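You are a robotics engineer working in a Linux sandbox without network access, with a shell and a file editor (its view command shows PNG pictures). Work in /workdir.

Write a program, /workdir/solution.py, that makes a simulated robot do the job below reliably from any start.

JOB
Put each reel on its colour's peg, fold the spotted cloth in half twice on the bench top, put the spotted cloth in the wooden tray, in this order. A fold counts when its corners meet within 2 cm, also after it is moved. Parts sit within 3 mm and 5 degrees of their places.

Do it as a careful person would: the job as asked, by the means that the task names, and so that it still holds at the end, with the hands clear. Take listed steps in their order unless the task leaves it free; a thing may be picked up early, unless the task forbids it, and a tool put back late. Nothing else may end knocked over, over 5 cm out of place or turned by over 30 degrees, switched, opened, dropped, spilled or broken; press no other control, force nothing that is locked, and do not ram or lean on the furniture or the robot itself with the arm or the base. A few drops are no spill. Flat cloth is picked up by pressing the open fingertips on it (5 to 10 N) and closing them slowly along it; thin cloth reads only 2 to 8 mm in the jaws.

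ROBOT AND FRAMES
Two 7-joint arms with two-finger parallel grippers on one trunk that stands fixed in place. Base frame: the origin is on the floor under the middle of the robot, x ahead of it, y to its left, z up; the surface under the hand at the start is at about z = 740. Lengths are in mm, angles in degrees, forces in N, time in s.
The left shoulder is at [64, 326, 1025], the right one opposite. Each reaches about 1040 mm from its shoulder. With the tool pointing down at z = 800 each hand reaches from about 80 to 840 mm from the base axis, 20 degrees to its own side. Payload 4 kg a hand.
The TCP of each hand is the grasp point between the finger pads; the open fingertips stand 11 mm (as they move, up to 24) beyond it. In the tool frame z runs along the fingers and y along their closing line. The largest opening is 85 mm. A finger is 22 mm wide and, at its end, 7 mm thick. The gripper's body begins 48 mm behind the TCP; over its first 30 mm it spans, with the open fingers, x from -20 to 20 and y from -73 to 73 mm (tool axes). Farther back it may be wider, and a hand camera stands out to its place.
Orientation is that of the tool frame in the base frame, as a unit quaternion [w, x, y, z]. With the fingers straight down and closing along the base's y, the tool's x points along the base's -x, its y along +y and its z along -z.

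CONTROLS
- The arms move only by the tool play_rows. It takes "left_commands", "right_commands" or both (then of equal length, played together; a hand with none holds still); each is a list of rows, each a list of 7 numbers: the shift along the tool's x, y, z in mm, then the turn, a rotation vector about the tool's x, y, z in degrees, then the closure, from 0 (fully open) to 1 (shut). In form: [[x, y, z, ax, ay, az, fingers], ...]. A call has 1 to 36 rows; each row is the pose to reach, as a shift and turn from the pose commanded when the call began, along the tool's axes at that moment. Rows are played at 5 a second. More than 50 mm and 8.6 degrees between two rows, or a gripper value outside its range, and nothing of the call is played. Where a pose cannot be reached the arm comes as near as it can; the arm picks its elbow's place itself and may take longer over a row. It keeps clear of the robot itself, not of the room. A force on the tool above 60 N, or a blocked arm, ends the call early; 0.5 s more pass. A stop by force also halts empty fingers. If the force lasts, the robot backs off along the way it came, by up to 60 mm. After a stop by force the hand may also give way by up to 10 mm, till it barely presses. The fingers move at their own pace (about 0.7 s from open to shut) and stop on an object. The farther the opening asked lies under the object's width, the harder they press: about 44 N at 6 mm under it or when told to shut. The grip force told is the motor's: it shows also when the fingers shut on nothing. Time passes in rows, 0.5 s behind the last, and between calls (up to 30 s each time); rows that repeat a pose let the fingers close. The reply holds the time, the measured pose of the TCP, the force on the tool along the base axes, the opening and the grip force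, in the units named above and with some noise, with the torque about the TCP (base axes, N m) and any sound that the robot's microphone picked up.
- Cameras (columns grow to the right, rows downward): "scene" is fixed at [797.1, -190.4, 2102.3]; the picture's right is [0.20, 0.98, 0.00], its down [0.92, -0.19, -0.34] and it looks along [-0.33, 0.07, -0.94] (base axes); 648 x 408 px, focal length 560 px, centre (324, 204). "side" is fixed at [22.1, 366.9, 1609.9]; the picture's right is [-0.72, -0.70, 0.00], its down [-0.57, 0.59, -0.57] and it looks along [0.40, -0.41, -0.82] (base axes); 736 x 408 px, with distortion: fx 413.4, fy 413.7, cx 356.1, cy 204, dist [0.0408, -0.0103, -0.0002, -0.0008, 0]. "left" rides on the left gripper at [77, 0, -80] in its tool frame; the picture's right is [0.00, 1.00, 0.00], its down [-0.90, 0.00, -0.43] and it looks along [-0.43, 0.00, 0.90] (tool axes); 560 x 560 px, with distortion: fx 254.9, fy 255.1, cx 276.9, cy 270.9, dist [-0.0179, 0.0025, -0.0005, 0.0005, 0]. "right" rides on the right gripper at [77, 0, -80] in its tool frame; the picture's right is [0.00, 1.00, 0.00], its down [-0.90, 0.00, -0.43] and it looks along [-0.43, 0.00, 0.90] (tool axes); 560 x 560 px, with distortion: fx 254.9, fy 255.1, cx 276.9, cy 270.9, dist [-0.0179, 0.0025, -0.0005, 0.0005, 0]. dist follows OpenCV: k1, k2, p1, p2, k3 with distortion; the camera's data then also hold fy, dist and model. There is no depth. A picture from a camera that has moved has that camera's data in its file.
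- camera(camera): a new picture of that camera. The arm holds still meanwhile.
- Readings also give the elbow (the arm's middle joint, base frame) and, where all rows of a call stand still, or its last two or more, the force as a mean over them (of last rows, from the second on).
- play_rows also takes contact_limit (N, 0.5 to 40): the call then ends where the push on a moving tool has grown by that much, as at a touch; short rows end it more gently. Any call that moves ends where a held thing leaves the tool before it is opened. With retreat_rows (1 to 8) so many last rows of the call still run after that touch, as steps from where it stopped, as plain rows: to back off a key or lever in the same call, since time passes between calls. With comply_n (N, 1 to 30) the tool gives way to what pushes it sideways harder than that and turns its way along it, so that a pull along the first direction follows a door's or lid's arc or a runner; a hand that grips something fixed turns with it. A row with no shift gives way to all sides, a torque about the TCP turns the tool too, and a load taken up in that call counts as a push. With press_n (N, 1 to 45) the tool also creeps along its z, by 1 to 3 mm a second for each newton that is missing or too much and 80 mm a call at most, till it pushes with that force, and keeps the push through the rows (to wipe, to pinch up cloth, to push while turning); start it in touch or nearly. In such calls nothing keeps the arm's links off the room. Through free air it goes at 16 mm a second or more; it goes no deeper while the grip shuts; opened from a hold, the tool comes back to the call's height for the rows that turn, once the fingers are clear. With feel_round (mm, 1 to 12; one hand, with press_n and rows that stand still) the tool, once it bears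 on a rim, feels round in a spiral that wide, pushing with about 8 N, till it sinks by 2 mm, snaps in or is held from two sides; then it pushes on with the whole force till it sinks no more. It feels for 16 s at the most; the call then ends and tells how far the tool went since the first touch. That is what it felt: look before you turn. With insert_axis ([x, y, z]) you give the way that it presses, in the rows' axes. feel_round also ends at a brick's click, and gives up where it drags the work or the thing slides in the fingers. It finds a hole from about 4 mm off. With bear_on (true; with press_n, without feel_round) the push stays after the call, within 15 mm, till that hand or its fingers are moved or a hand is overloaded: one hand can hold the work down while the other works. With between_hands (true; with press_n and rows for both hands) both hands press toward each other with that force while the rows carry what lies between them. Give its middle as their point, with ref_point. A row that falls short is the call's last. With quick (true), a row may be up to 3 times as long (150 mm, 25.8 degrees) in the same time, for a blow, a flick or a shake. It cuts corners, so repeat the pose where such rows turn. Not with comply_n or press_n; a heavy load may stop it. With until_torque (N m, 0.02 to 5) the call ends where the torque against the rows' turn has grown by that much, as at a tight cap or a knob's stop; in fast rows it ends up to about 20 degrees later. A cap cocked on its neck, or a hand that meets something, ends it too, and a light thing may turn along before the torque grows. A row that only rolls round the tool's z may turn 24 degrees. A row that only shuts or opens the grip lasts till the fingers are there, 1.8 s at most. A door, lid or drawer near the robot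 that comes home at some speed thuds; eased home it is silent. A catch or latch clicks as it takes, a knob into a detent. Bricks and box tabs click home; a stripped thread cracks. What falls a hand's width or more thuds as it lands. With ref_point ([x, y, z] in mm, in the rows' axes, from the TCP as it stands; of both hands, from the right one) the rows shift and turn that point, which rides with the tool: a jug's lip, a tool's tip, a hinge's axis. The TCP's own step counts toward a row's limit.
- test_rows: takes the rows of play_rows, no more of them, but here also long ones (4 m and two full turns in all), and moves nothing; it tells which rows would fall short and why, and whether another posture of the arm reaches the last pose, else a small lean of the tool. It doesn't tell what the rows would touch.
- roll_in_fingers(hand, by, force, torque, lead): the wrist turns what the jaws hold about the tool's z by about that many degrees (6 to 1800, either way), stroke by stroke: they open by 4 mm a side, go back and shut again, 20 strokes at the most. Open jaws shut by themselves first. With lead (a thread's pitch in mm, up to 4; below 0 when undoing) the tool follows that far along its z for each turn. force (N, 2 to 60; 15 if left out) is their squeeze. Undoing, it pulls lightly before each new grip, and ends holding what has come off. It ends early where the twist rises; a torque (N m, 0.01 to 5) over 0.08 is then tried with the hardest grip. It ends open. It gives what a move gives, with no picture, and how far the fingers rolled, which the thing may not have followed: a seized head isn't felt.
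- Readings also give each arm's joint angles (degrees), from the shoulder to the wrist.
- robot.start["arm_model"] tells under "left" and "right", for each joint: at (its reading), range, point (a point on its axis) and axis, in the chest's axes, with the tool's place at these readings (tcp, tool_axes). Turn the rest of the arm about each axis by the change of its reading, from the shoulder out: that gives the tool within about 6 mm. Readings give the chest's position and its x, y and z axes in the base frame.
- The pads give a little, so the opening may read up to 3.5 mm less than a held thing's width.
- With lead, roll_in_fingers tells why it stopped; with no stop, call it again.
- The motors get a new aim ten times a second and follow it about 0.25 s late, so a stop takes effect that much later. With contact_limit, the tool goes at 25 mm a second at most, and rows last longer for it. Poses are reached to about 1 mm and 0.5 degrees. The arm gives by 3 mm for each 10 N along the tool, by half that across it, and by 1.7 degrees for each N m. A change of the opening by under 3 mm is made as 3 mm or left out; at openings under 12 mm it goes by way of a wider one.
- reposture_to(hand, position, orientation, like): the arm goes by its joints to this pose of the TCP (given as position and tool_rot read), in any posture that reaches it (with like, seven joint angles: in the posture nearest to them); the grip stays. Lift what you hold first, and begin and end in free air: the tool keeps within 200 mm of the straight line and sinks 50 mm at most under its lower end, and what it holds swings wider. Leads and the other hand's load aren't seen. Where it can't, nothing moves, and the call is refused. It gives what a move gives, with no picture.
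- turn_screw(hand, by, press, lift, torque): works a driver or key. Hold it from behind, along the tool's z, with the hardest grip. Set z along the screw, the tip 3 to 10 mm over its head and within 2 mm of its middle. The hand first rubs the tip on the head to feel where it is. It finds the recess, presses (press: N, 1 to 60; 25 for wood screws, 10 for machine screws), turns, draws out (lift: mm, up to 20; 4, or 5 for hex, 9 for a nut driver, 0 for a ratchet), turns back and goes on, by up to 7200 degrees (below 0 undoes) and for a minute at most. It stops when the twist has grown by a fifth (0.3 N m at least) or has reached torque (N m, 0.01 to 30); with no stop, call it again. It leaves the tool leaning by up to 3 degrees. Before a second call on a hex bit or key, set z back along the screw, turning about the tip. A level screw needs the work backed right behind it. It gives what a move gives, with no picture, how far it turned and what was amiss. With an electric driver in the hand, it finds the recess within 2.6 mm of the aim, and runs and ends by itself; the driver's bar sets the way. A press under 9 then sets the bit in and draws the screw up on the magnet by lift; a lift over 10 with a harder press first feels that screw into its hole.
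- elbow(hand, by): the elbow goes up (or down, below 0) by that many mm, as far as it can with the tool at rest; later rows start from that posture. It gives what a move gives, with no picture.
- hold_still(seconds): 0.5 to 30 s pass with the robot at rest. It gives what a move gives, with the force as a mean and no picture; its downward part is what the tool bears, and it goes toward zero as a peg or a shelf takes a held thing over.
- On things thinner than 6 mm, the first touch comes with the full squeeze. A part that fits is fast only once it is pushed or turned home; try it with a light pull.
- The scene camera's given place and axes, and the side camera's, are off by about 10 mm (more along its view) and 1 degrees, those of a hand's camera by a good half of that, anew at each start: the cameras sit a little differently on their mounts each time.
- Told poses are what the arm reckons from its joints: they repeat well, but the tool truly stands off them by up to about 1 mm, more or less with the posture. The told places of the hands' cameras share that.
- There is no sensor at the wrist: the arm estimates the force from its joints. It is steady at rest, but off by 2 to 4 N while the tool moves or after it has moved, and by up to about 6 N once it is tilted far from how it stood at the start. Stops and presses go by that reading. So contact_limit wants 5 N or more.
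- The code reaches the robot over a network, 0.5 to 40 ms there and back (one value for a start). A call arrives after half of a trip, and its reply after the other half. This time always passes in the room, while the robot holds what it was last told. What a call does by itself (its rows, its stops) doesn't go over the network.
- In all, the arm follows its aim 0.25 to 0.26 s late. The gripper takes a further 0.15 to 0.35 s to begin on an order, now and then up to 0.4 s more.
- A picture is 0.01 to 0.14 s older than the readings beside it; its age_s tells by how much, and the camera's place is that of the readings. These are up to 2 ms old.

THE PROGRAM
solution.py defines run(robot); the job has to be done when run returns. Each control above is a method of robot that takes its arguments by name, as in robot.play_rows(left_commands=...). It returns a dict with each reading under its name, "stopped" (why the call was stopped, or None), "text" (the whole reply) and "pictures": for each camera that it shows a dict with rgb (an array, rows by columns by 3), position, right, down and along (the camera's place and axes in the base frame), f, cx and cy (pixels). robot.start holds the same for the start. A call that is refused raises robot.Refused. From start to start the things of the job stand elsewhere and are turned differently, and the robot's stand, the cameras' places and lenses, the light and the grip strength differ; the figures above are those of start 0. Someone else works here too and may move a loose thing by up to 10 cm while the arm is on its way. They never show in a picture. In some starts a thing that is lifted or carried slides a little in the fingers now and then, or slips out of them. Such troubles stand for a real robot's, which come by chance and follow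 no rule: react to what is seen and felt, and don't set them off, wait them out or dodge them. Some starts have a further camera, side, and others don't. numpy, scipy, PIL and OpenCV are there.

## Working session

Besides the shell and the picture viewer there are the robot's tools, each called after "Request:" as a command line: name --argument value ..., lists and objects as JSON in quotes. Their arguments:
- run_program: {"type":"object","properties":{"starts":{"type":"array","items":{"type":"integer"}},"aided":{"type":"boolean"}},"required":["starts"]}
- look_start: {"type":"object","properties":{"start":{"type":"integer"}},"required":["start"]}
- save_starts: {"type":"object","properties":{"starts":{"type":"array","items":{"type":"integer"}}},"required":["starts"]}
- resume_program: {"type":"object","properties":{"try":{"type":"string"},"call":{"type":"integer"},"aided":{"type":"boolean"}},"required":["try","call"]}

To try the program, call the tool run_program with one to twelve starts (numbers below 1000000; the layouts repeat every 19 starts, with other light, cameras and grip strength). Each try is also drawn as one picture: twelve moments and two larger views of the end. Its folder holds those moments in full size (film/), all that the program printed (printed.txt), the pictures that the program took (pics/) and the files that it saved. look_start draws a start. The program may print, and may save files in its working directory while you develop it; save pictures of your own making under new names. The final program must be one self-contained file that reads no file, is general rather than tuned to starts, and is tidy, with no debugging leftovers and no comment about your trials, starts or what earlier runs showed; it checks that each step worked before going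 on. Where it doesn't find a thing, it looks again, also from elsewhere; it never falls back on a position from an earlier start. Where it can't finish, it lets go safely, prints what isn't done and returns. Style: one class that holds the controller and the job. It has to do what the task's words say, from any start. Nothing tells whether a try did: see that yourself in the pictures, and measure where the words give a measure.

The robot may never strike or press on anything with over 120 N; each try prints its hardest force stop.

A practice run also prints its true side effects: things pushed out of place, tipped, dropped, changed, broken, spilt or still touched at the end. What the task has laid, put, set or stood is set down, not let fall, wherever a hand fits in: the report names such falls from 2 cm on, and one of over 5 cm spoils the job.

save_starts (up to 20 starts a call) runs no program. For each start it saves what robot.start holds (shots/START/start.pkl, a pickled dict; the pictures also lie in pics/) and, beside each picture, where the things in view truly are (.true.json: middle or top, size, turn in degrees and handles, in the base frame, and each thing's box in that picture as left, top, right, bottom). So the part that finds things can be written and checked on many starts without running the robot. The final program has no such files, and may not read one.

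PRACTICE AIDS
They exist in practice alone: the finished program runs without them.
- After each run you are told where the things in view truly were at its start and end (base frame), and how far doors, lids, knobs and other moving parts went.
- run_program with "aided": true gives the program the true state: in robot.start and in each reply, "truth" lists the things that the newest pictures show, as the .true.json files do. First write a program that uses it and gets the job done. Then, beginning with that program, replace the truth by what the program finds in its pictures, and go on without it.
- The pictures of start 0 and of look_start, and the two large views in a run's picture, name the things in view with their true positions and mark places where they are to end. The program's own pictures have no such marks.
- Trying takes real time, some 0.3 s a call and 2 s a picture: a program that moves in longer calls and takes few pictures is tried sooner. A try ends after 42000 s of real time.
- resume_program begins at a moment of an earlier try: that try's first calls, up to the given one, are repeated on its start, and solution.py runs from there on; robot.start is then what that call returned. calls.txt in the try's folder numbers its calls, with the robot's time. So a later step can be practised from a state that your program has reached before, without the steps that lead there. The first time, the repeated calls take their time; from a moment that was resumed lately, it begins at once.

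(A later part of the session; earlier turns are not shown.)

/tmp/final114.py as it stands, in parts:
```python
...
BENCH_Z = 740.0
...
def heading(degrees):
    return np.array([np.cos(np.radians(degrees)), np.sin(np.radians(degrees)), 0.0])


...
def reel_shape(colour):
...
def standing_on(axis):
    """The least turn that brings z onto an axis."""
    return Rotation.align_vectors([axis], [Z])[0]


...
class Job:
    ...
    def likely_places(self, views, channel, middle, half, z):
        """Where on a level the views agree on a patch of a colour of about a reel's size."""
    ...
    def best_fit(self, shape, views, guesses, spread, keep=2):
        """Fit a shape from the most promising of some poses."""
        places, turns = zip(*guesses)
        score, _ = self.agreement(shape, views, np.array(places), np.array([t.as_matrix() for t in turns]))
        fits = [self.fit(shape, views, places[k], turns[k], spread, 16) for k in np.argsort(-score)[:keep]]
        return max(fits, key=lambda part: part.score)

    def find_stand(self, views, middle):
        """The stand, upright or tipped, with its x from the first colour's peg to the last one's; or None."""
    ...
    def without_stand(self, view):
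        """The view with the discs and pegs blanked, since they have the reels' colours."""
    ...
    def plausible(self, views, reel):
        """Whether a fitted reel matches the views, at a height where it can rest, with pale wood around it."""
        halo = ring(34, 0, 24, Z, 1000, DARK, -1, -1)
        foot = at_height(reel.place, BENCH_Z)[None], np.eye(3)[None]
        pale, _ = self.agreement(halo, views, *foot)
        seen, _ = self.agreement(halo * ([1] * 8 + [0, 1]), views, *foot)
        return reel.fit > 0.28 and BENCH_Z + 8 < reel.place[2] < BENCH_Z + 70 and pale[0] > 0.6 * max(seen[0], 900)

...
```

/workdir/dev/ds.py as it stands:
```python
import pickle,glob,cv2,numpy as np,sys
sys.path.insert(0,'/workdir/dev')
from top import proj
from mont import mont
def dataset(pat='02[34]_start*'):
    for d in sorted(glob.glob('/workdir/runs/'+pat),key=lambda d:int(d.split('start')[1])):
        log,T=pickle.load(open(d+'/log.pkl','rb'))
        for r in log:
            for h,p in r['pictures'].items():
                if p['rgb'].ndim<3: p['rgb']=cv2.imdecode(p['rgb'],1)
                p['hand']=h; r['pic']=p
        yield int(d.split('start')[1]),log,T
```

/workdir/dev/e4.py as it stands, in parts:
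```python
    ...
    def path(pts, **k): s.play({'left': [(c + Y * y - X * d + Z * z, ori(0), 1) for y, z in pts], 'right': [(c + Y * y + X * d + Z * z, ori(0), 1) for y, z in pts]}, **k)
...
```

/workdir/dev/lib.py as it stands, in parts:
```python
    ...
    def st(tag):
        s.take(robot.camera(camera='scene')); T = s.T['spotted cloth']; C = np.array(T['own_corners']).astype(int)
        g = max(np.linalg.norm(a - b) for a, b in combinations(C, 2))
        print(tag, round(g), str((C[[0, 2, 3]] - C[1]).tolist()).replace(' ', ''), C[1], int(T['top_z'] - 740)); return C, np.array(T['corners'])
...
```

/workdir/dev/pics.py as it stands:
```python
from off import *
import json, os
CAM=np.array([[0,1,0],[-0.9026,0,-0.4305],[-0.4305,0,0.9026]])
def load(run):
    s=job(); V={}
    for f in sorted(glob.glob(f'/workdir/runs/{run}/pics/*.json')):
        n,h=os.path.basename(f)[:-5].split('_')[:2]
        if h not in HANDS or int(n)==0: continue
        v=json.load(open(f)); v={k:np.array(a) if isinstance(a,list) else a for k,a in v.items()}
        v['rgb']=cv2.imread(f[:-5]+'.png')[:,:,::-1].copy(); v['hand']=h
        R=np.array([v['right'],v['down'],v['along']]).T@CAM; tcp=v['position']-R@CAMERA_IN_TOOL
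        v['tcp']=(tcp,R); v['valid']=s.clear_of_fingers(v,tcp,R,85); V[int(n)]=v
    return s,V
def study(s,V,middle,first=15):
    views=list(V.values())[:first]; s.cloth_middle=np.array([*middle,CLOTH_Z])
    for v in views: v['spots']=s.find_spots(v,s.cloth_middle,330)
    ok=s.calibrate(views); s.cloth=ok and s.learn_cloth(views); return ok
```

View /workdir/runs/114_start140/film.png

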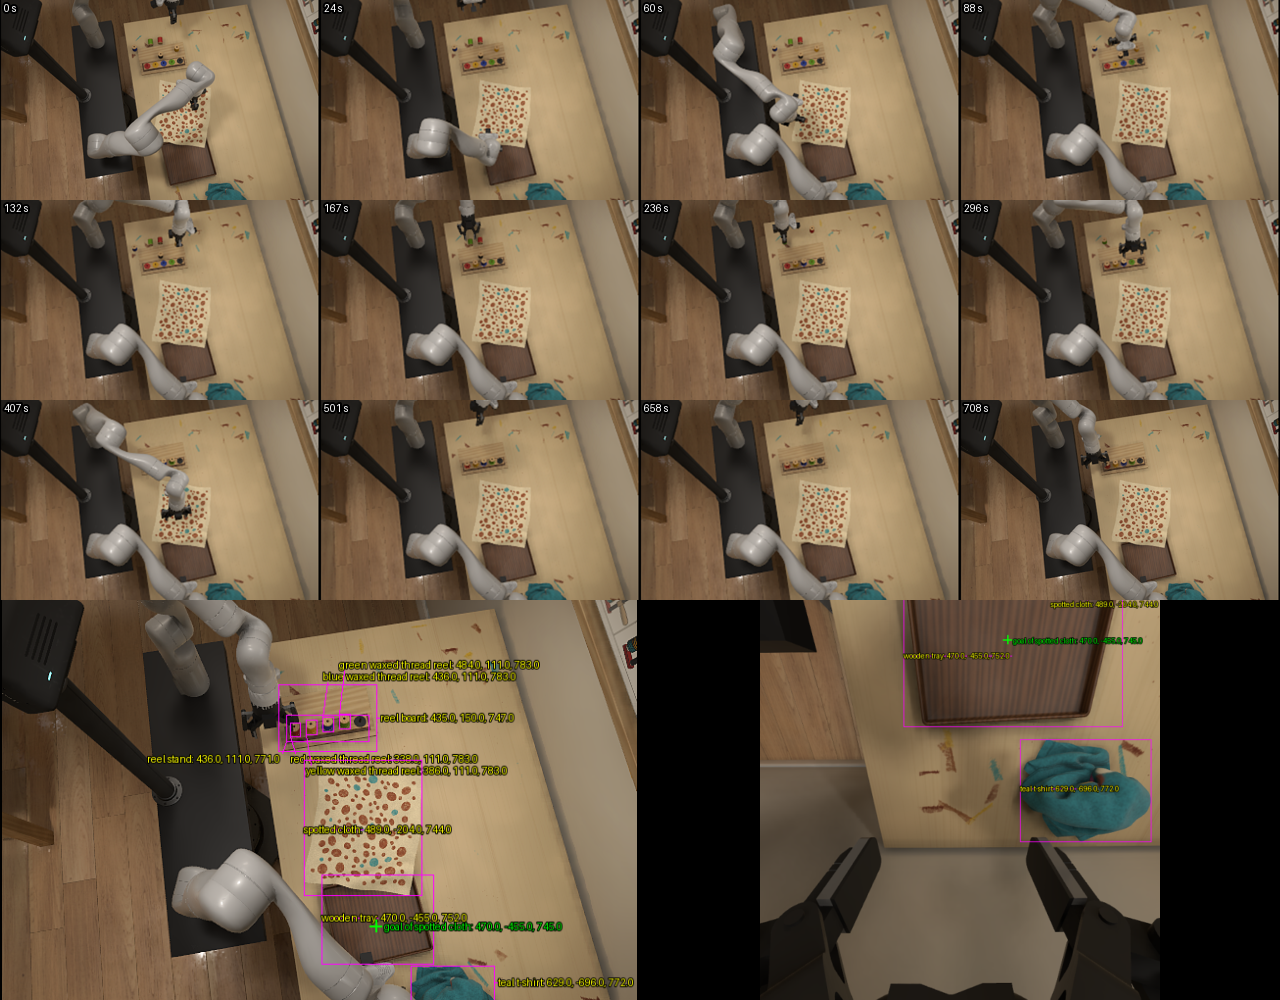

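```bash
cd /workdir; cat runs/114_start140/printed.txt; cat runs/114_start151/printed.txt; ls runs/114_start140/pics | grep png | tr '\n' ' '
```

```text
Trying again: the black reel is not where it was seen.
Trying again: the reel slipped out of the fingers.
Trying again: no room for the hand.
Trying again: the black reel is not where it was seen.
Trying again: the black reel is nowhere to be seen.
Trying again: no room for the hand.
Trying again: the black reel is not where it was seen.
Trying again: the black reel is not where it was seen.
Trying again: no room for the hand.
Trying again: no room for the hand.
Trying again: the black reel is not where it was seen.
Trying again: no room for the hand.
Trying again: the black reel is not where it was seen.
Stopped: not all reels are on their pegs. Not done: the reels on their pegs, the cloth folded twice, the cloth in the tray.
Done.
000_left.png 000_right.png 000_scene.png 000_side.png 011_right.png 014_right.png 018_right.png 021_right.png 024_right.png 028_right.png 032_right.png 035_right.png 042_left.png 046_left.png 049_left.png 052_left.png 056_left.png 060_left.png 063_left.png 067_left.png 071_left.png 074_left.png 078_left.png 081_left.png 085_left.png 088_left.png 092_left.png 097_left.png 100_left.png 104_left.png 107_left.png 111_left.png 114_left.png 118_left.png 123_left.png 140_left.png 157_left.png 173_left.png 189_left.png 201_left.png 205_left.png 208_left.png 212_left.png 227_left.png 230_left.png 233_left.png 238_left.png 254_left.png 258_left.png 261_left.png 265_left.png 268_left.png 271_left.png 274_left.png 279_left.png 310_left.png 313_left.png 316_left.png 319_left.png 322_left.png 325_left.png 329_left.png 332_left.png 335_left.png 338_left.png 341_left.png 345_left.png 348_left.png 351_left.png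 354_left.png 357_left.png 360_left.png 364_left.png 367_left.png 370_left.png 373_left.png 376_left.png 379_left.png 383_left.png 386_left.png 389_left.png 392_left.png 395_left.png 398_left.png 401_left.png 405_left.png 408_left.png 411_left.png 414_left.png 417_left.png 420_left.png 424_left.png 428_left.png 431_left.png 434_left.png 437_left.png 440_left.png 443_left.png 446_left.png 449_left.png 453_left.png 457_left.png 460_left.png 463_left.png 466_left.png 469_left.png 472_left.png 476_left.png 479_left.png 482_left.png 485_left.png 488_left.png 491_left.png 494_left.png 497_left.png 501_left.png 504_left.png 507_left.png 510_left.png 513_left.png 516_left.png 519_left.png 522_left.png 525_left.png 529_left.png 532_left.png 535_left.png 538_left.png 541_left.png 544_left.png 547_left.png 550_left.png 553_left.png 557_left.png 560_left.png 564_left.png 567_left.png 570_left.png 573_left.png 576_left.png 579_left.png 582_left.png 585_left.png 589_left.png 592_left.png 595_left.png 598_left.png 601_left.png 604_left.png 607_left.png 610_left.png 613_left.png 616_left.png 620_left.png 624_left.png 627_left.png 630_left.png 633_left.png 
```

```bash
cd /workdir; sed -n 205,325p runs/114_start140/calls.txt | awk '{printf "%s:%s:%s ", $1,$2,substr($4,1,4)}'; echo; cat > dev/sheet.py <<'E'
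import sys,cv2,numpy as np,glob
run=sys.argv[1]; ims=[]
for n in sys.argv[2:]:
    f=glob.glob(f'/workdir/runs/{run}/pics/{int(n):03d}_*.png')[0]; im=cv2.resize(cv2.imread(f),(400,400)); cv2.putText(im,n,(5,20),0,0.7,(0,255,255),2); ims.append(im)
while len(ims)%4: ims.append(ims[0]*0)
cv2.imwrite('/workdir/view/a.png',np.vstack([np.hstack(ims[i:i+4]) for i in range(0,len(ims),4)]))
E
python3 dev/sheet.py 114_start140 212 227 230 233 238 254 258 261 265 268 279 310; ls runs/114_start140/film
```

```text
205:265.5:play 206:265.6:came 207:266.8:play 208:269.0:play 209:269.9:play 210:270.0:test 211:271.5:play 212:274.0:play 213:274.9:play 214:278.7:play 215:280.0:play 216:281.2:play 217:281.3:test 218:282.0:play 219:283.3:play 220:284.5:play 221:284.5:came 222:285.3:play 223:285.3:test 224:288.9:play 225:288.9:came 226:288.9:test 227:292.4:play 228:292.5:came 229:292.5:test 230:296.0:play 231:296.1:came 232:297.0:test 233:298.5:play 234:298.5:came 235:298.6:test 236:302.1:play 237:302.1:came 238:302.1:test 239:305.7:play 240:305.7:came 241:307.4:test 242:310.7:play 243:311.9:play 244:311.9:came 245:313.1:play 246:315.3:play 247:316.7:play 248:316.8:test 249:317.7:play 250:319.8:play 251:320.8:play 252:322.4:play 253:323.1:play 254:324.1:play 255:325.5:play 256:326.2:play 257:327.1:play 258:328.4:play 259:329.1:play 260:330.1:play 261:331.3:play 262:332.1:play 263:333.0:play 264:334.3:play 265:335.1:play 266:336.0:play 267:339.8:play 268:340.9:play 269:342.0:play 270:342.8:play 271:342.8:test 272:346.3:play 273:346.3:came 274:346.4:test 275:349.9:play 276:349.9:came 277:350.0:test 278:353.5:play 279:353.5:came 280:354.7:test 281:356.7:play 282:356.7:came 283:356.7:test 284:360.3:play 285:360.3:came 286:360.3:test 287:363.9:play 288:363.9:came 289:365.0:test 290:367.9:play 291:368.0:came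 292:368.0:test 293:371.5:play 294:371.6:came 295:371.6:test 296:375.1:play 297:375.1:came 298:376.3:test 299:378.8:play 300:378.8:came 301:378.9:test 302:382.4:play 303:382.4:came 304:382.4:test 305:386.0:play 306:386.0:came 307:386.9:test 308:389.4:play 309:389.4:came 310:389.5:test 311:393.0:play 312:393.0:came 313:393.1:test 314:396.6:play 315:396.6:came 316:397.4:test 317:400.2:play 318:400.2:came 319:400.2:test 320:403.8:play 321:403.8:came 322:403.8:test 323:407.4:play 324:407.4:came 325:408.5:test 
00_0s.png
01_24s.png
02_60s.png
03_88s.png
04_132s.png
05_167s.png
06_236s.png
07_296s.png
08_407s.png
09_501s.png
10_658s.png
11_708s.png
```

View /workdir/view/a.png

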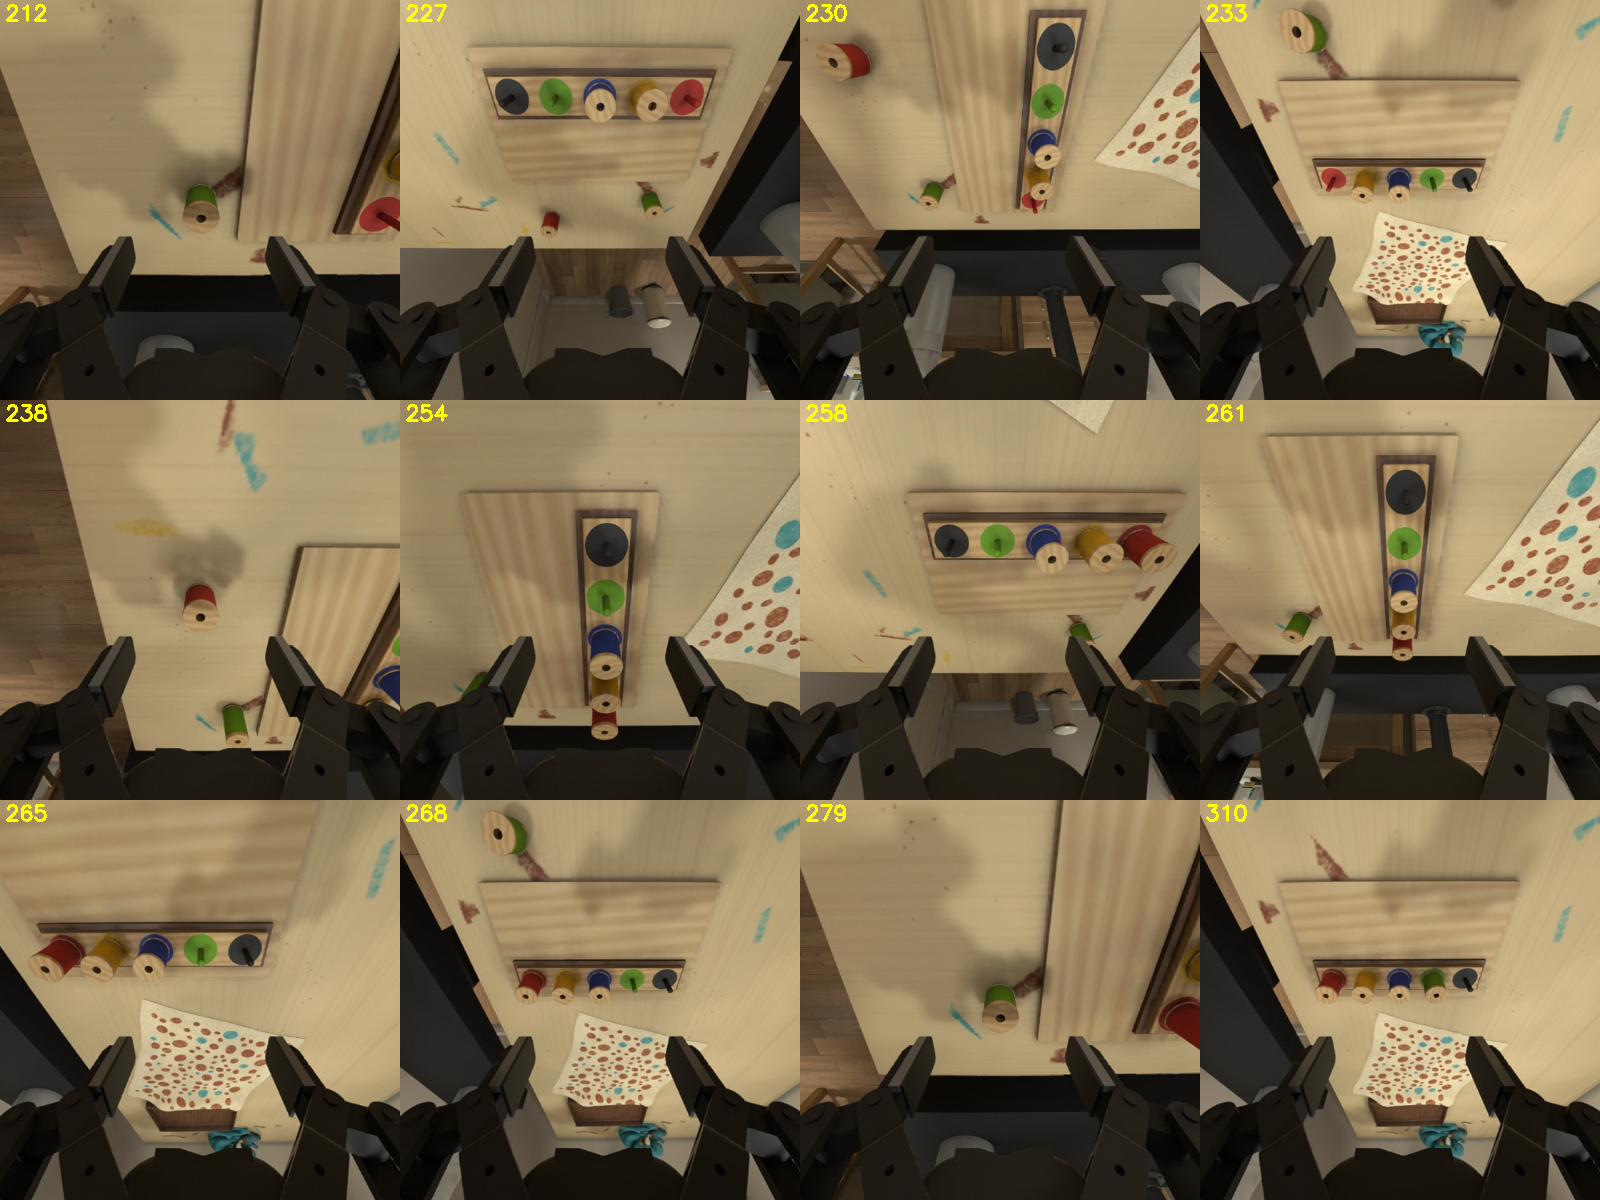

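```bash
cd /workdir; sed -n 75,205p runs/114_start140/calls.txt | awk '{printf "%s:%s:%s ", $1,$2,substr($4,1,1)}'; python3 dev/sheet.py 114_start140 078 081 085 088 092 097 100 104 107 111 114 118 123 140 157 173
```

```text
75:84.5:c 76:84.5:t 77:88.1:p 78:88.1:c 79:93.7:t 80:95.6:p 81:96.7:p 82:96.7:c 83:96.8:t 84:98.4:p 85:98.4:c 86:98.5:t 87:102.0:p 88:102.0:c 89:102.0:t 90:105.6:p 91:105.6:c 92:106.6:t 93:108.5:p 94:108.5:c 95:108.6:t 96:112.1:p 97:112.1:c 98:112.2:t 99:115.7:p 100:115.7:c 101:121.8:t 102:125.1:p 103:126.2:p 104:126.2:c 105:127.5:p 106:129.7:p 107:131.1:p 108:131.1:t 109:132.1:p 110:134.0:p 111:134.9:p 112:138.8:p 113:140.1:p 114:141.2:p 115:141.3:t 116:142.0:p 117:143.7:p 118:144.8:p 119:144.8:c 120:146.1:p 121:148.3:p 122:149.7:p 123:149.7:t 124:150.7:p 125:152.8:p 126:153.7:p 127:157.6:p 128:158.9:p 129:160.2:p 130:160.3:t 131:161.0:p 132:164.3:p 133:165.4:p 134:165.4:c 135:167.2:p 136:169.4:p 137:170.8:p 138:170.9:t 139:172.0:p 140:175.8:p 141:178.3:p 142:179.8:p 143:181.1:p 144:181.2:t 145:181.9:p 146:185.0:p 147:186.2:p 148:186.2:c 149:187.9:p 150:190.1:p 151:191.5:p 152:191.6:t 153:192.9:p 154:196.7:p 155:199.3:p 156:200.6:p 157:201.9:p 158:202.1:t 159:202.8:p 160:205.0:p 161:206.1:p 162:206.1:c 163:207.3:p 164:209.6:p 165:211.0:p 166:211.0:t 167:211.9:p 168:212.9:p 169:215.5:p 170:216.2:p 171:216.2:t 172:220.0:p 173:220.0:c 174:220.0:t 175:223.6:p 176:223.6:c 177:223.6:t 178:227.2:p 179:227.2:c 180:229.8:t 181:233.2:p 182:234.3:p 183:234.3:c 184:235.6:p 185:237.8:p 186:239.5:p 187:239.6:t 188:240.7:p 189:242.0:p 190:244.6:p 191:246.0:p 192:247.1:p 193:247.8:p 194:247.8:t 195:251.4:p 196:251.4:c 197:251.4:t 198:255.0:p 199:255.0:c 200:255.0:t 201:258.6:p 202:258.6:c 203:261.1:t 204:264.4:p 205:265.5:p 
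```

View /workdir/view/a.png

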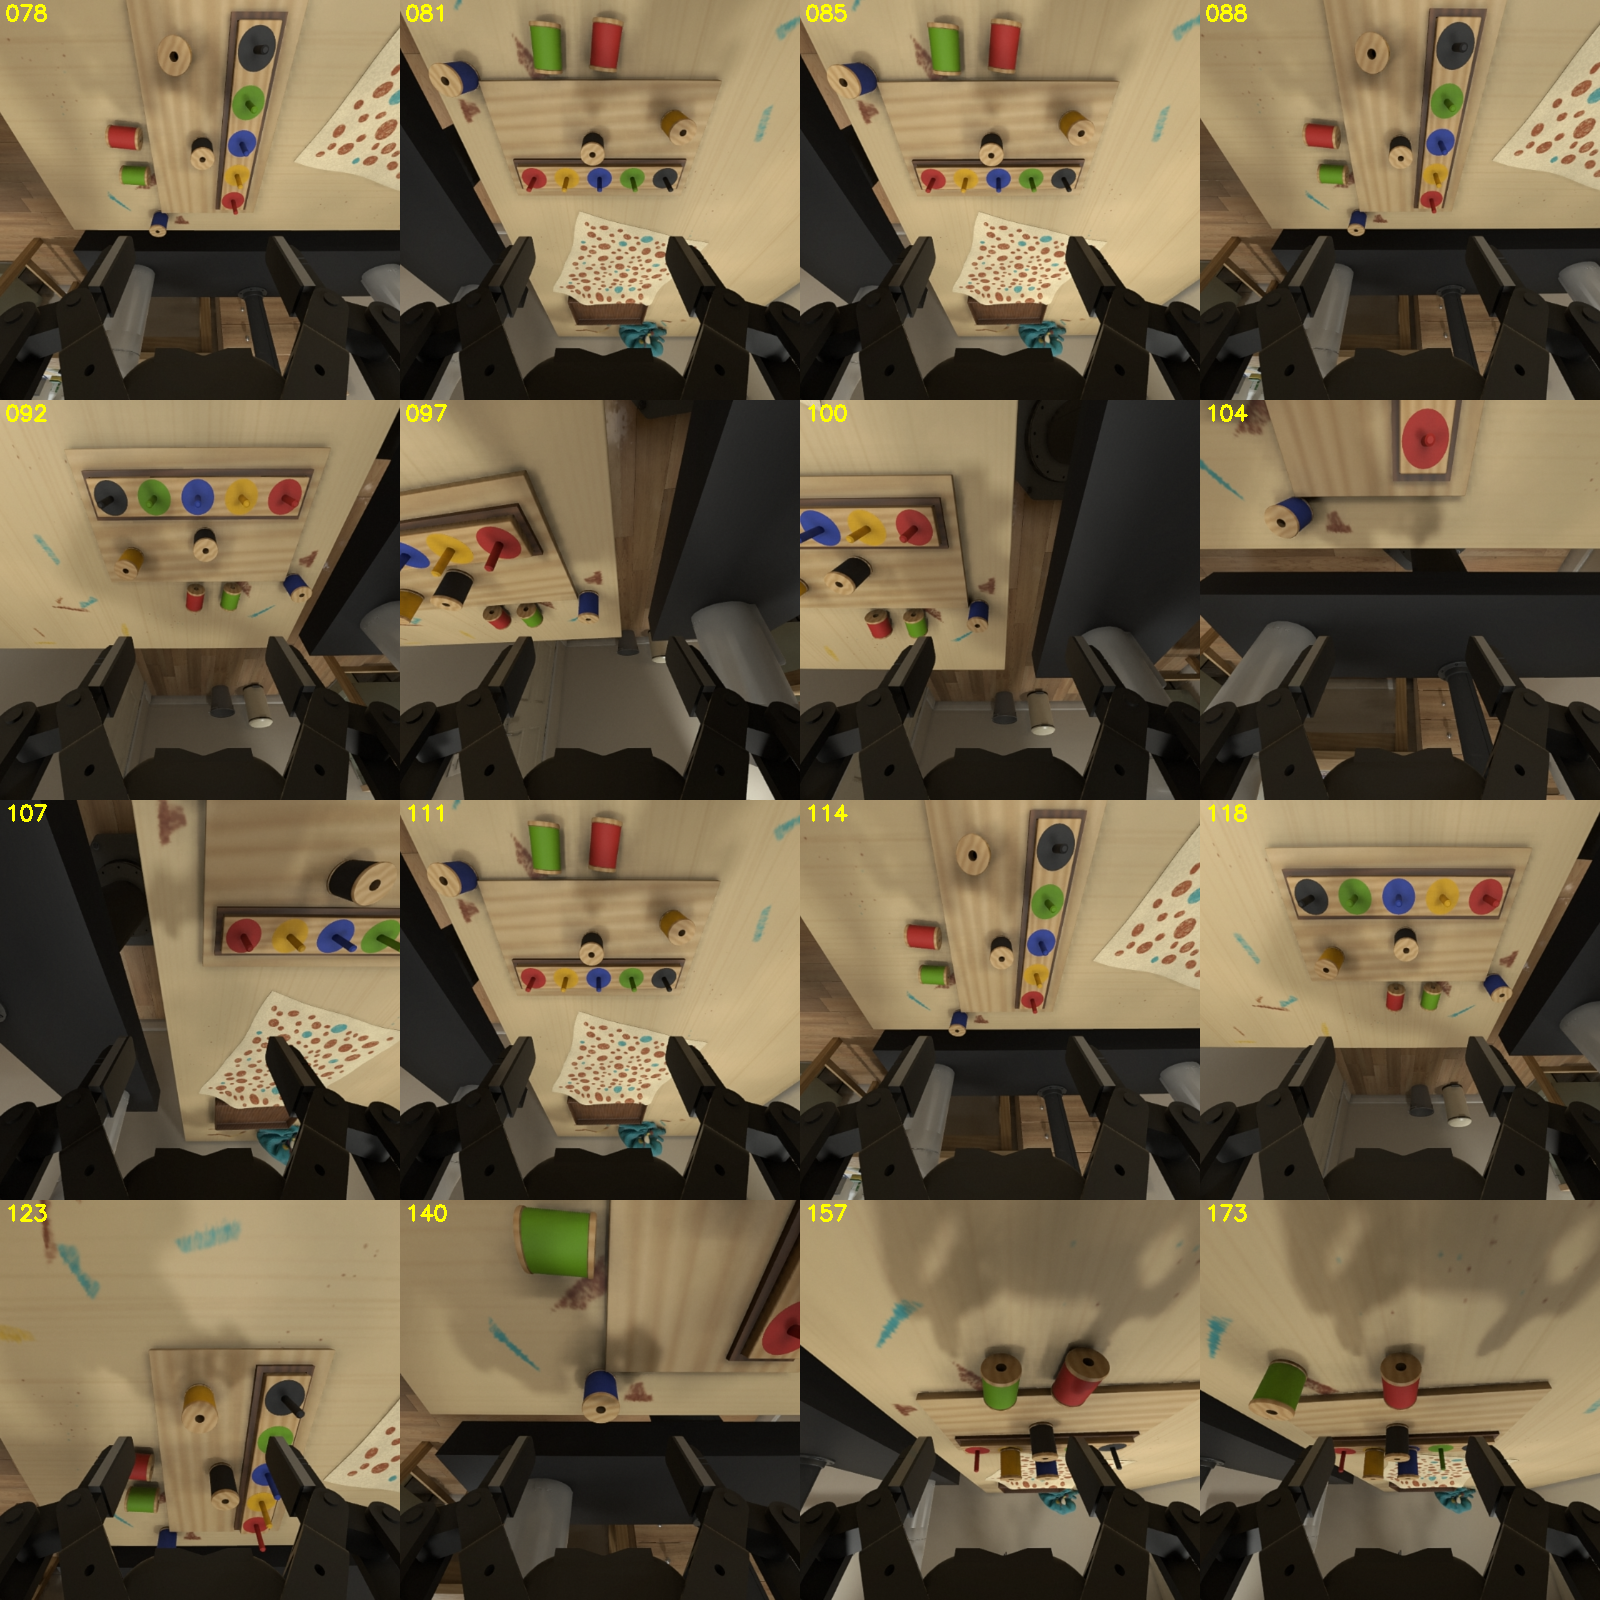

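```bash
cd /workdir; python3 dev/sheet.py 114_start140 189 201 205 208; python3 - <<'E'
import sys; sys.path.insert(0,'dev')
from pics import *
s,V=load('114_start140')
print(study(s,V,(489,-204)))
vs=[V[n] for n in (85,88,92)]
s.stand=s.find_stand(vs,np.array([436,111,763.])); print(s.stand.place)
for group in ((85,88,92),(111,114,118)):
  vs=[s.without_stand(V[n]) for n in group]
  shape=reel_shape('black'); turns = [Rotation.identity(), *(standing_on(heading(a)) for a in range(0, 180, 20))]
  shifts = [np.array(x) for x in product((-10, -5, 0, 5, 10), (-10, -5, 0, 5, 10), (-6, 0, 7))]
  for place in s.likely_places(vs,4,s.stand.place+70*Y,260,BENCH_Z+21):
    for some in (turns[:1],turns[1:]):
      r=s.best_fit(shape,vs,[(place+a,t) for a in shifts for t in some],[3,3,3,7,7,7],keep=1)
      print(place,r.place.round(),r.turn.apply(Z).round(2),round(r.score),round(r.fit,2),s.plausible(vs,r))
  print()
E
```

```text
True
[434.6 110.1 763. ]
[432.6 156.1 761. ] [426. 162. 769.] [0. 0. 1.] 1936 0.75 True
[432.6 156.1 761. ] [436. 157. 735.] [-0.7  0.1 -0.7] -125 -0.04 False
[244.6  62.1 761. ] [223. 126. 768.] [-0.6 -0.5  0.6] 2589 0.83 False
[244.6  62.1 761. ] [233. 137. 793.] [ 0.5  0.3 -0.8] 2865 0.98 False

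[432.6 156.1 761. ] [426. 162. 769.] [ 0. -0.  1.] 1923 0.74 True
[432.6 156.1 761. ] [433. 155. 730.] [-0.6  0.3 -0.7] -135 -0.05 False
[244.6  64.1 761. ] [223. 101. 778.] [-0.5 -0.4  0.8] 2410 0.96 False
[244.6  64.1 761. ] [237. 135. 795.] [ 0.2  0.8 -0.5] 2745 0.94 False
```

View /workdir/view/a.png

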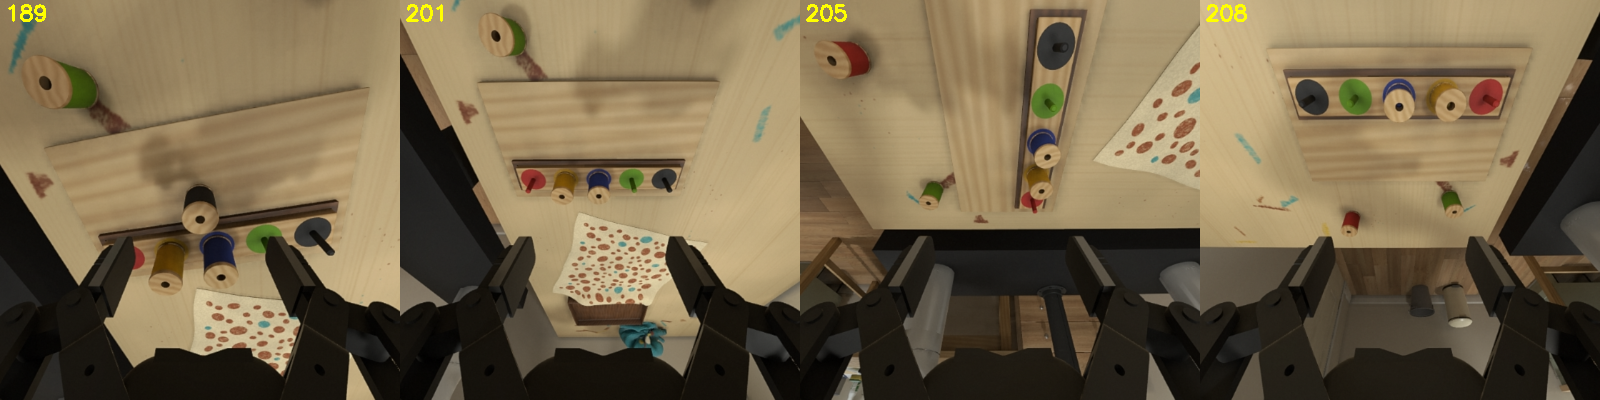

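View /workdir/runs/114_start151/film.png

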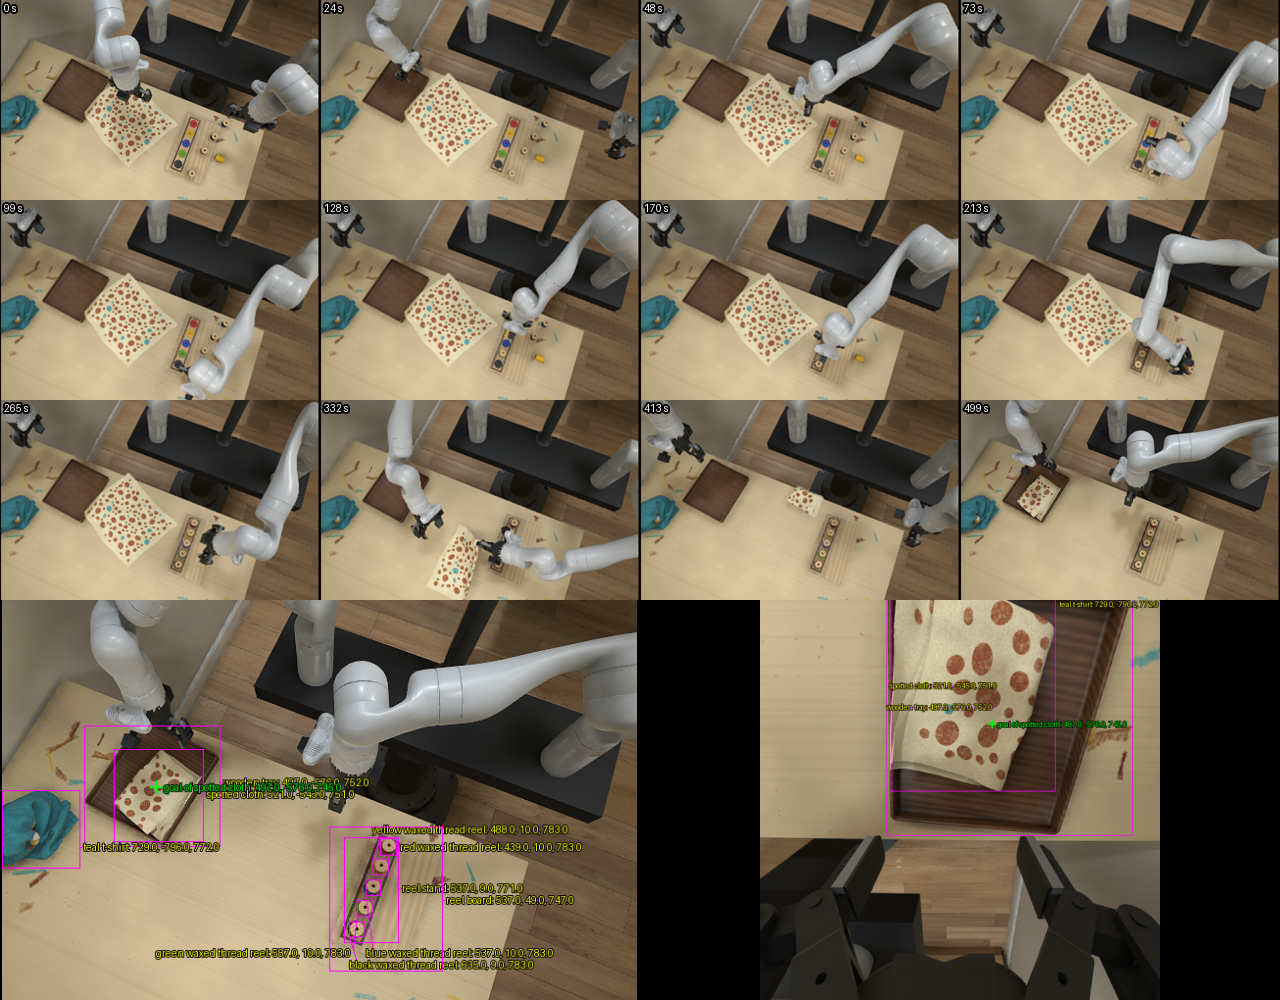

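```bash
cd /workdir; tail -75 runs/114_start151/calls.txt | awk '{printf "%s:%s:%s ", $1,$2,substr($4,1,1)}'; ls runs/114_start151/pics | grep png | tail -22 | tr '\n' ' '
```

```text
290:386.6:t 291:390.2:p 292:390.2:c 293:394.2:p 294:394.2:c 295:395.7:p 296:396.9:p 297:398.6:p 298:405.1:p 299:406.2:p 300:407.0:p 301:407.0:t 302:408.3:p 303:409.3:p 304:409.3:t 305:412.9:p 306:412.9:c 307:412.9:t 308:416.5:p 309:416.5:c 310:416.8:t 311:420.4:p 312:420.4:c 313:420.5:t 314:424.0:p 315:424.0:c 316:425.2:p 317:425.2:t 318:429.6:p 319:434.7:p 320:434.7:c 321:436.4:p 322:437.5:p 323:439.3:p 324:440.8:p 325:442.1:p 326:443.5:p 327:445.6:p 328:445.6:t 329:447.6:p 330:447.6:c 331:447.7:t 332:451.2:p 333:451.2:c 334:454.9:p 335:457.0:p 336:459.7:p 337:460.7:p 338:461.6:p 339:462.9:p 340:463.9:p 341:465.2:p 342:465.3:t 343:470.2:p 344:474.4:p 345:477.7:p 346:480.2:p 347:481.1:p 348:482.5:p 349:483.8:p 350:484.5:p 351:484.5:t 352:487.5:p 353:487.5:t 354:489.6:p 355:489.7:c 356:489.7:t 357:493.2:p 358:493.3:c 359:493.6:t 360:495.5:p 361:495.5:c 362:495.6:t 363:499.1:p 364:499.1:c 264_right.png 286_right.png 290_right.png 300_right.png 313_right.png 316_right.png 322_right.png 325_right.png 328_right.png 332_right.png 334_right.png 347_right.png 350_right.png 353_right.png 356_right.png 362_left.png 372_right.png 375_right.png 399_right.png 402_right.png 405_right.png 408_right.png 
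```

```bash
cd /workdir; python3 dev/sheet.py 114_start151 313 322 325 332 334 347 353 356 362 372 405 408
```

```text
(no output)
```

View /workdir/view/a.png

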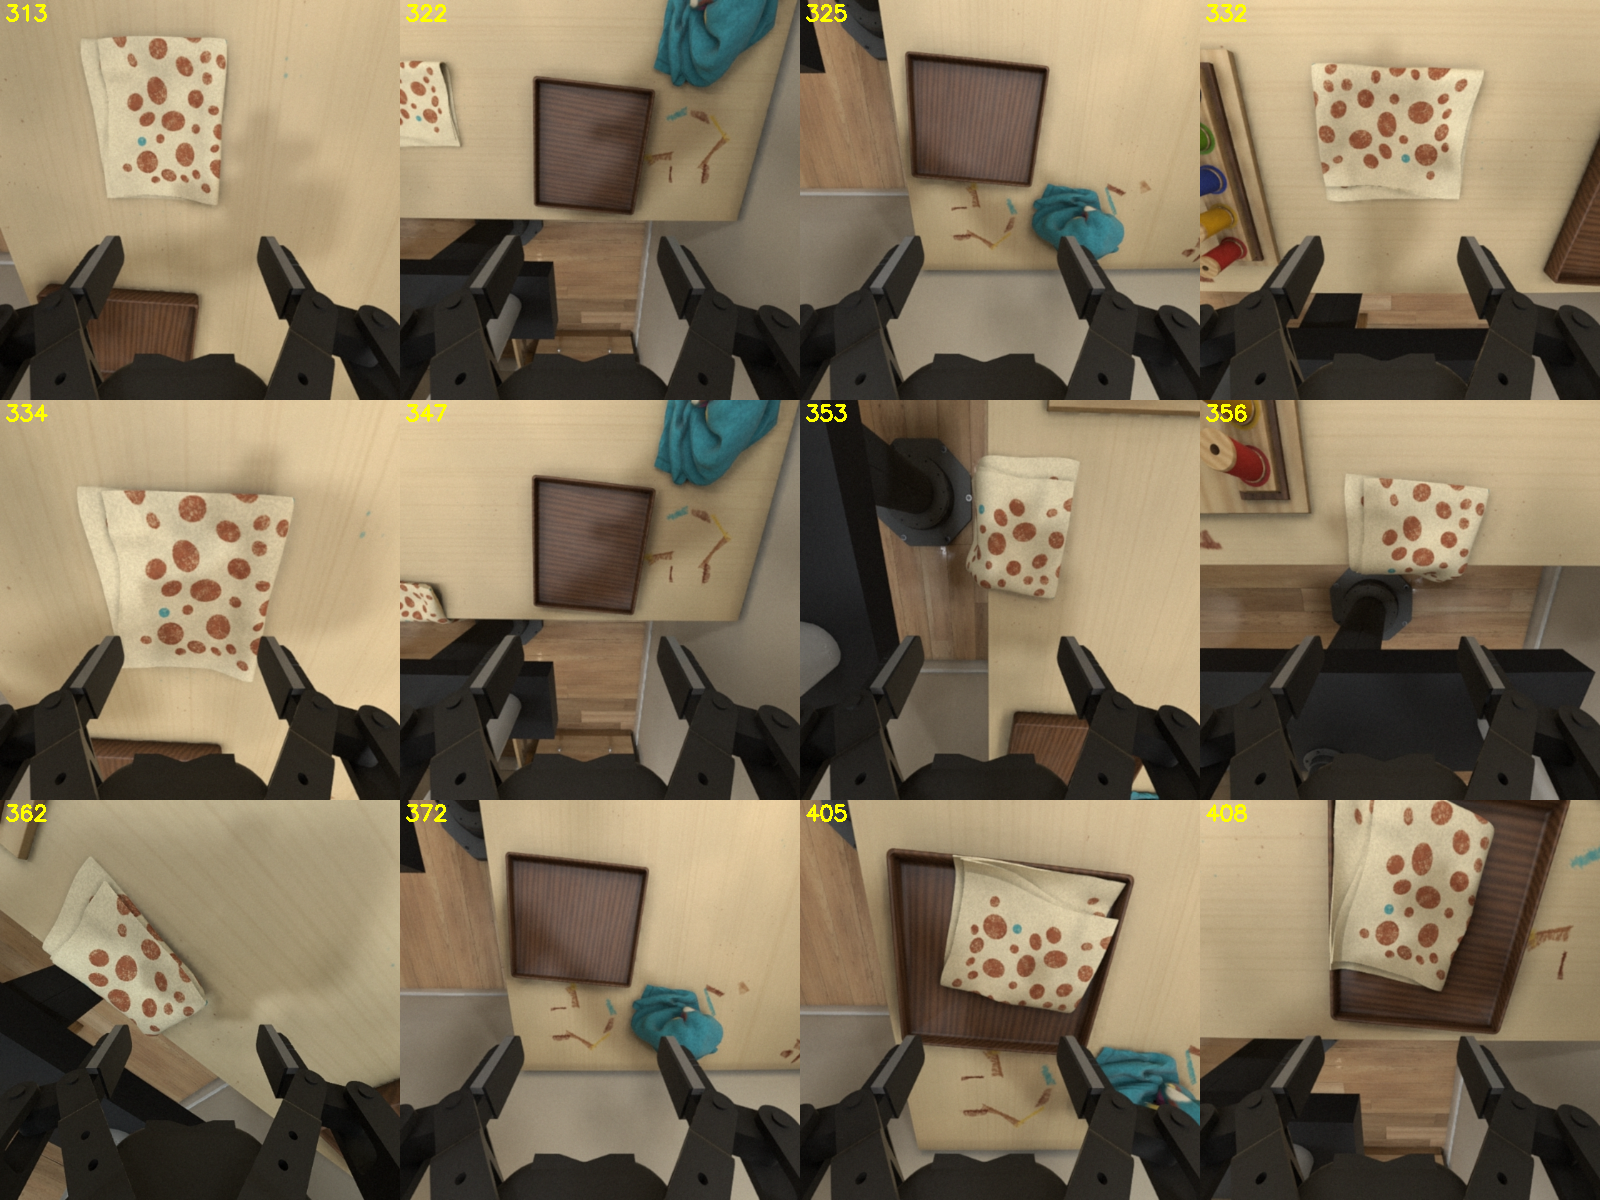

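```bash
cd /workdir; cat dev/off.py; ls shots | tr '\n' ' '; cat runs/114_start151/pics/353_right.json | head -c 600; echo; cat runs/114_start151/pics/362_left.json | head -c 300; python3 - <<'E'
import pickle,glob,numpy as np,json
np.set_printoptions(precision=0,suppress=True)
for n in range(19):
    try: st=pickle.load(open(f'/workdir/shots/{n}/start.pkl','rb'))
    except Exception as e: print(n,e); continue
    T={}
    for f in glob.glob(f'/workdir/shots/{n}/pics/*.true.json'):
        j=json.load(open(f)); j=j if isinstance(j,list) else j.get('things',j)
        for t in j: T[t['name']]=t
    b=T.get('bench top'); 
    print(n, np.array(st['chest position']), np.array(st['arm_model']['left']['point'][1]), 'stand',T['reel stand']['centre'][:2], 'tray', (T.get('wooden tray') or T.get('sewing tray')).get('centre',[0,0])[:2], (T.get('wooden tray') or T.get('sewing tray')).get('turn'), 'bench', {k:v for k,v in b.items() if k in('top','centre','size')} if b else None)
E
```

```text
import sys,glob,time; sys.path.insert(0,'/workdir/dev')
from ds import *
exec(''.join(open(f).read() for f in sorted(glob.glob('/workdir/src/*.py'))))
np.set_printoptions(precision=1, suppress=True, linewidth=170)
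def job():
    s=Job.__new__(Job); s.mount={h:np.zeros(6) for h in HANDS}; return s
def view_of(r):
    v=dict(r['pic']); h=v['hand']; w,x,y,z=r['state'][h+'_tool_rot']
    v['tcp']=np.array(r['state'][h+'_position']); v['tool']=Rotation.from_quat([x,y,z,w]).as_matrix()
    v['valid']=job().clear_of_fingers(v,v['tcp'],v['tool'],r['state'][h+'_width']); return v
def logs(pat):
    for d in sorted(glob.glob('/workdir/runs/'+pat),key=lambda d:(d.split('/')[-1][:3],int(d.split('start')[1]))):
        try: L=pickle.load(open(d+'/log.pkl','rb'))
        except FileNotFoundError: continue
        s=job(); s.mount=L['mount']
        if L['cloth']: s.cloth=Cloth(*L['cloth']); s.cloth_middle=s.cloth.corners.mean(0)
        for v in L['log']:
            v['rgb']=cv2.imdecode(v['rgb'],1); v['valid']=s.clear_of_fingers(v,*v['tcp'],v['width'])
        yield int(d.split('start')[1]),s,L['log']
def draw(s,v,P,im=None,col=(255,0,0),r=1):
    im=v['rgb'][:,:,::-1].copy() if im is None else im
    for p in s.project(v,np.atleast_2d(P)): cv2.circle(im,tuple(p.round().astype(int).tolist()),r,col,-1)
    return im
0 1 10 11 12 13 14 15 16 17 18 19 2 20 21 22 23 24 25 26 27 28 29 3 30 31 32 33 34 35 36 37 4 48 5 6 7 8 9 {"position": [344.1, -160.5, 981.0], "right": [1.0, 0.0063, -0.001], "down": [0.0063, -0.9496, 0.3135], "along": [0.001, -0.3135, -0.9496], "f": 254.9, "cx": 276.9, "cy": 270.9, "fy": 255.1, "dist": [-0.0179, 0.0025, -0.0005, 0.0005, 0], "model": "radial", "age_s": 0.02}
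{"position": [480.5, -185.6, 903.7], "right": [0.6619, -0.7395, -0.1223], "down": [-0.6381, -0.6415, 0.4257], "along": [-0.3934, -0.2038, -0.8965], "f": 254.9, "cx": 276.9, "cy": 270.9, "fy": 255.1, "dist": [-0.0179, 0.0025, -0.0005, 0.0005, 0], "model": "radial", "age_s": 0.016}0 [  -0.   -0. 1025.] [ 64. 326.   0.] stand [435.0, 160.0] tray [391.0, -423.0] None bench {'top': [635.0, -155.0, 740.0], 'size': [1260.0, 790.0]}
1 [   0.    0. 1025.] [ 61. 335.   0.] stand [485.0, 10.0] tray [491.0, -572.0] None bench {'top': [685.0, -305.0, 740.0], 'size': [1260.0, 790.0]}
2 [   0.    0. 1025.] [ 61. 335.   0.] stand [485.0, 60.0] tray [494.0, -509.0] None bench {'top': [685.0, -255.0, 740.0], 'size': [1260.0, 790.0]}
3 [   0.   -0. 1025.] [ 60. 335.   0.] stand [385.0, 60.0] tray [384.0, -513.0] None bench {'top': [585.0, -255.0, 740.0], 'size': [1260.0, 790.0]}
4 [   0.    0. 1025.] [ 60. 335.   0.] stand [385.0, 56.0] tray [0, 0] None bench {'top': [585.0, -255.0, 740.0], 'size': [1260.0, 790.0]}
5 [   0.    0. 1025.] [ 59. 335.   0.] stand [385.0, 60.0] tray [329.0, -539.0] None bench {'top': [585.0, -255.0, 740.0], 'size': [1260.0, 790.0]}
6 [  -0.   -0. 1025.] [ 59. 335.   0.] stand [435.0, 60.0] tray [445.0, -515.0] None bench {'top': [635.0, -255.0, 740.0], 'size': [1260.0, 790.0]}
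7 [  -0.   -0. 1025.] [ 59. 335.   0.] stand [435.0, 110.0] tray [470.0, -455.0] None bench {'top': [635.0, -205.0, 740.0], 'size': [1260.0, 790.0]}
8 [   0.    0. 1025.] [ 57. 335.   0.] stand [435.0, 160.0] tray [436.0, -404.0] None bench {'top': [635.0, -155.0, 740.0], 'size': [1260.0, 790.0]}
9 [  -0.   -0. 1025.] [ 64. 326.   0.] stand [485.0, 160.0] tray [0, 0] None bench {'top': [685.0, -155.0, 740.0], 'size': [1260.0, 790.0]}
10 [  -0.    0. 1025.] [ 59. 335.   0.] stand [384.0, 134.0] tray [0, 0] None bench {'top': [585.0, -205.0, 740.0], 'size': [1260.0, 790.0]}
11 [   0.   -0. 1025.] [ 59. 335.   0.] stand [435.0, 110.0] tray [405.0, -511.0] None bench {'top': [635.0, -205.0, 740.0], 'size': [1260.0, 790.0]}
12 [  -0.   -0. 1025.] [ 59. 335.   0.] stand [385.0, 110.0] tray [0, 0] None bench {'top': [585.0, -205.0, 740.0], 'size': [1260.0, 790.0]}
13 [  -0.   -0. 1025.] [ 60. 335.   0.] stand [485.0, 10.0] tray [441.0, -555.0] None bench {'top': [685.0, -305.0, 740.0], 'size': [1260.0, 790.0]}
14 [  -0.    0. 1025.] [ 59. 335.   0.] stand [485.0, 60.0] tray [0, 0] None bench {'top': [685.0, -255.0, 740.0], 'size': [1260.0, 790.0]}
15 [   0.   -0. 1025.] [ 57. 334.   0.] stand [535.0, 160.0] tray [511.0, -425.0] None bench {'top': [735.0, -155.0, 740.0], 'size': [1260.0, 790.0]}
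16 [   0.   -0. 1025.] [ 59. 335.   0.] stand [435.0, 105.0] tray [0, 0] None bench {'top': [635.0, -205.0, 740.0], 'size': [1260.0, 790.0]}
17 [   0.    0. 1025.] [ 60. 335.   0.] stand [535.0, 60.0] tray [0, 0] None bench {'top': [735.0, -255.0, 740.0], 'size': [1260.0, 790.0]}
18 [  -0.    0. 1025.] [ 62. 335.   0.] stand [535.0, 10.0] tray [497.0, -576.0] None bench {'top': [735.0, -305.0, 740.0], 'size': [1260.0, 790.0]}
```

```bash
cd /workdir; cat > solution.py <<'E'
import time
def run(robot):
    print(robot.start['left_position'], robot.start['stopped'])
    for k in range(16):
        r = robot.camera(camera='scene')
        print([(t['centre'], t.get('tilt')) for t in r.get('truth') or [] if 'black' in t['name']], end=' ')
        time.sleep(0.25)
E
```

```text
(no output)
```

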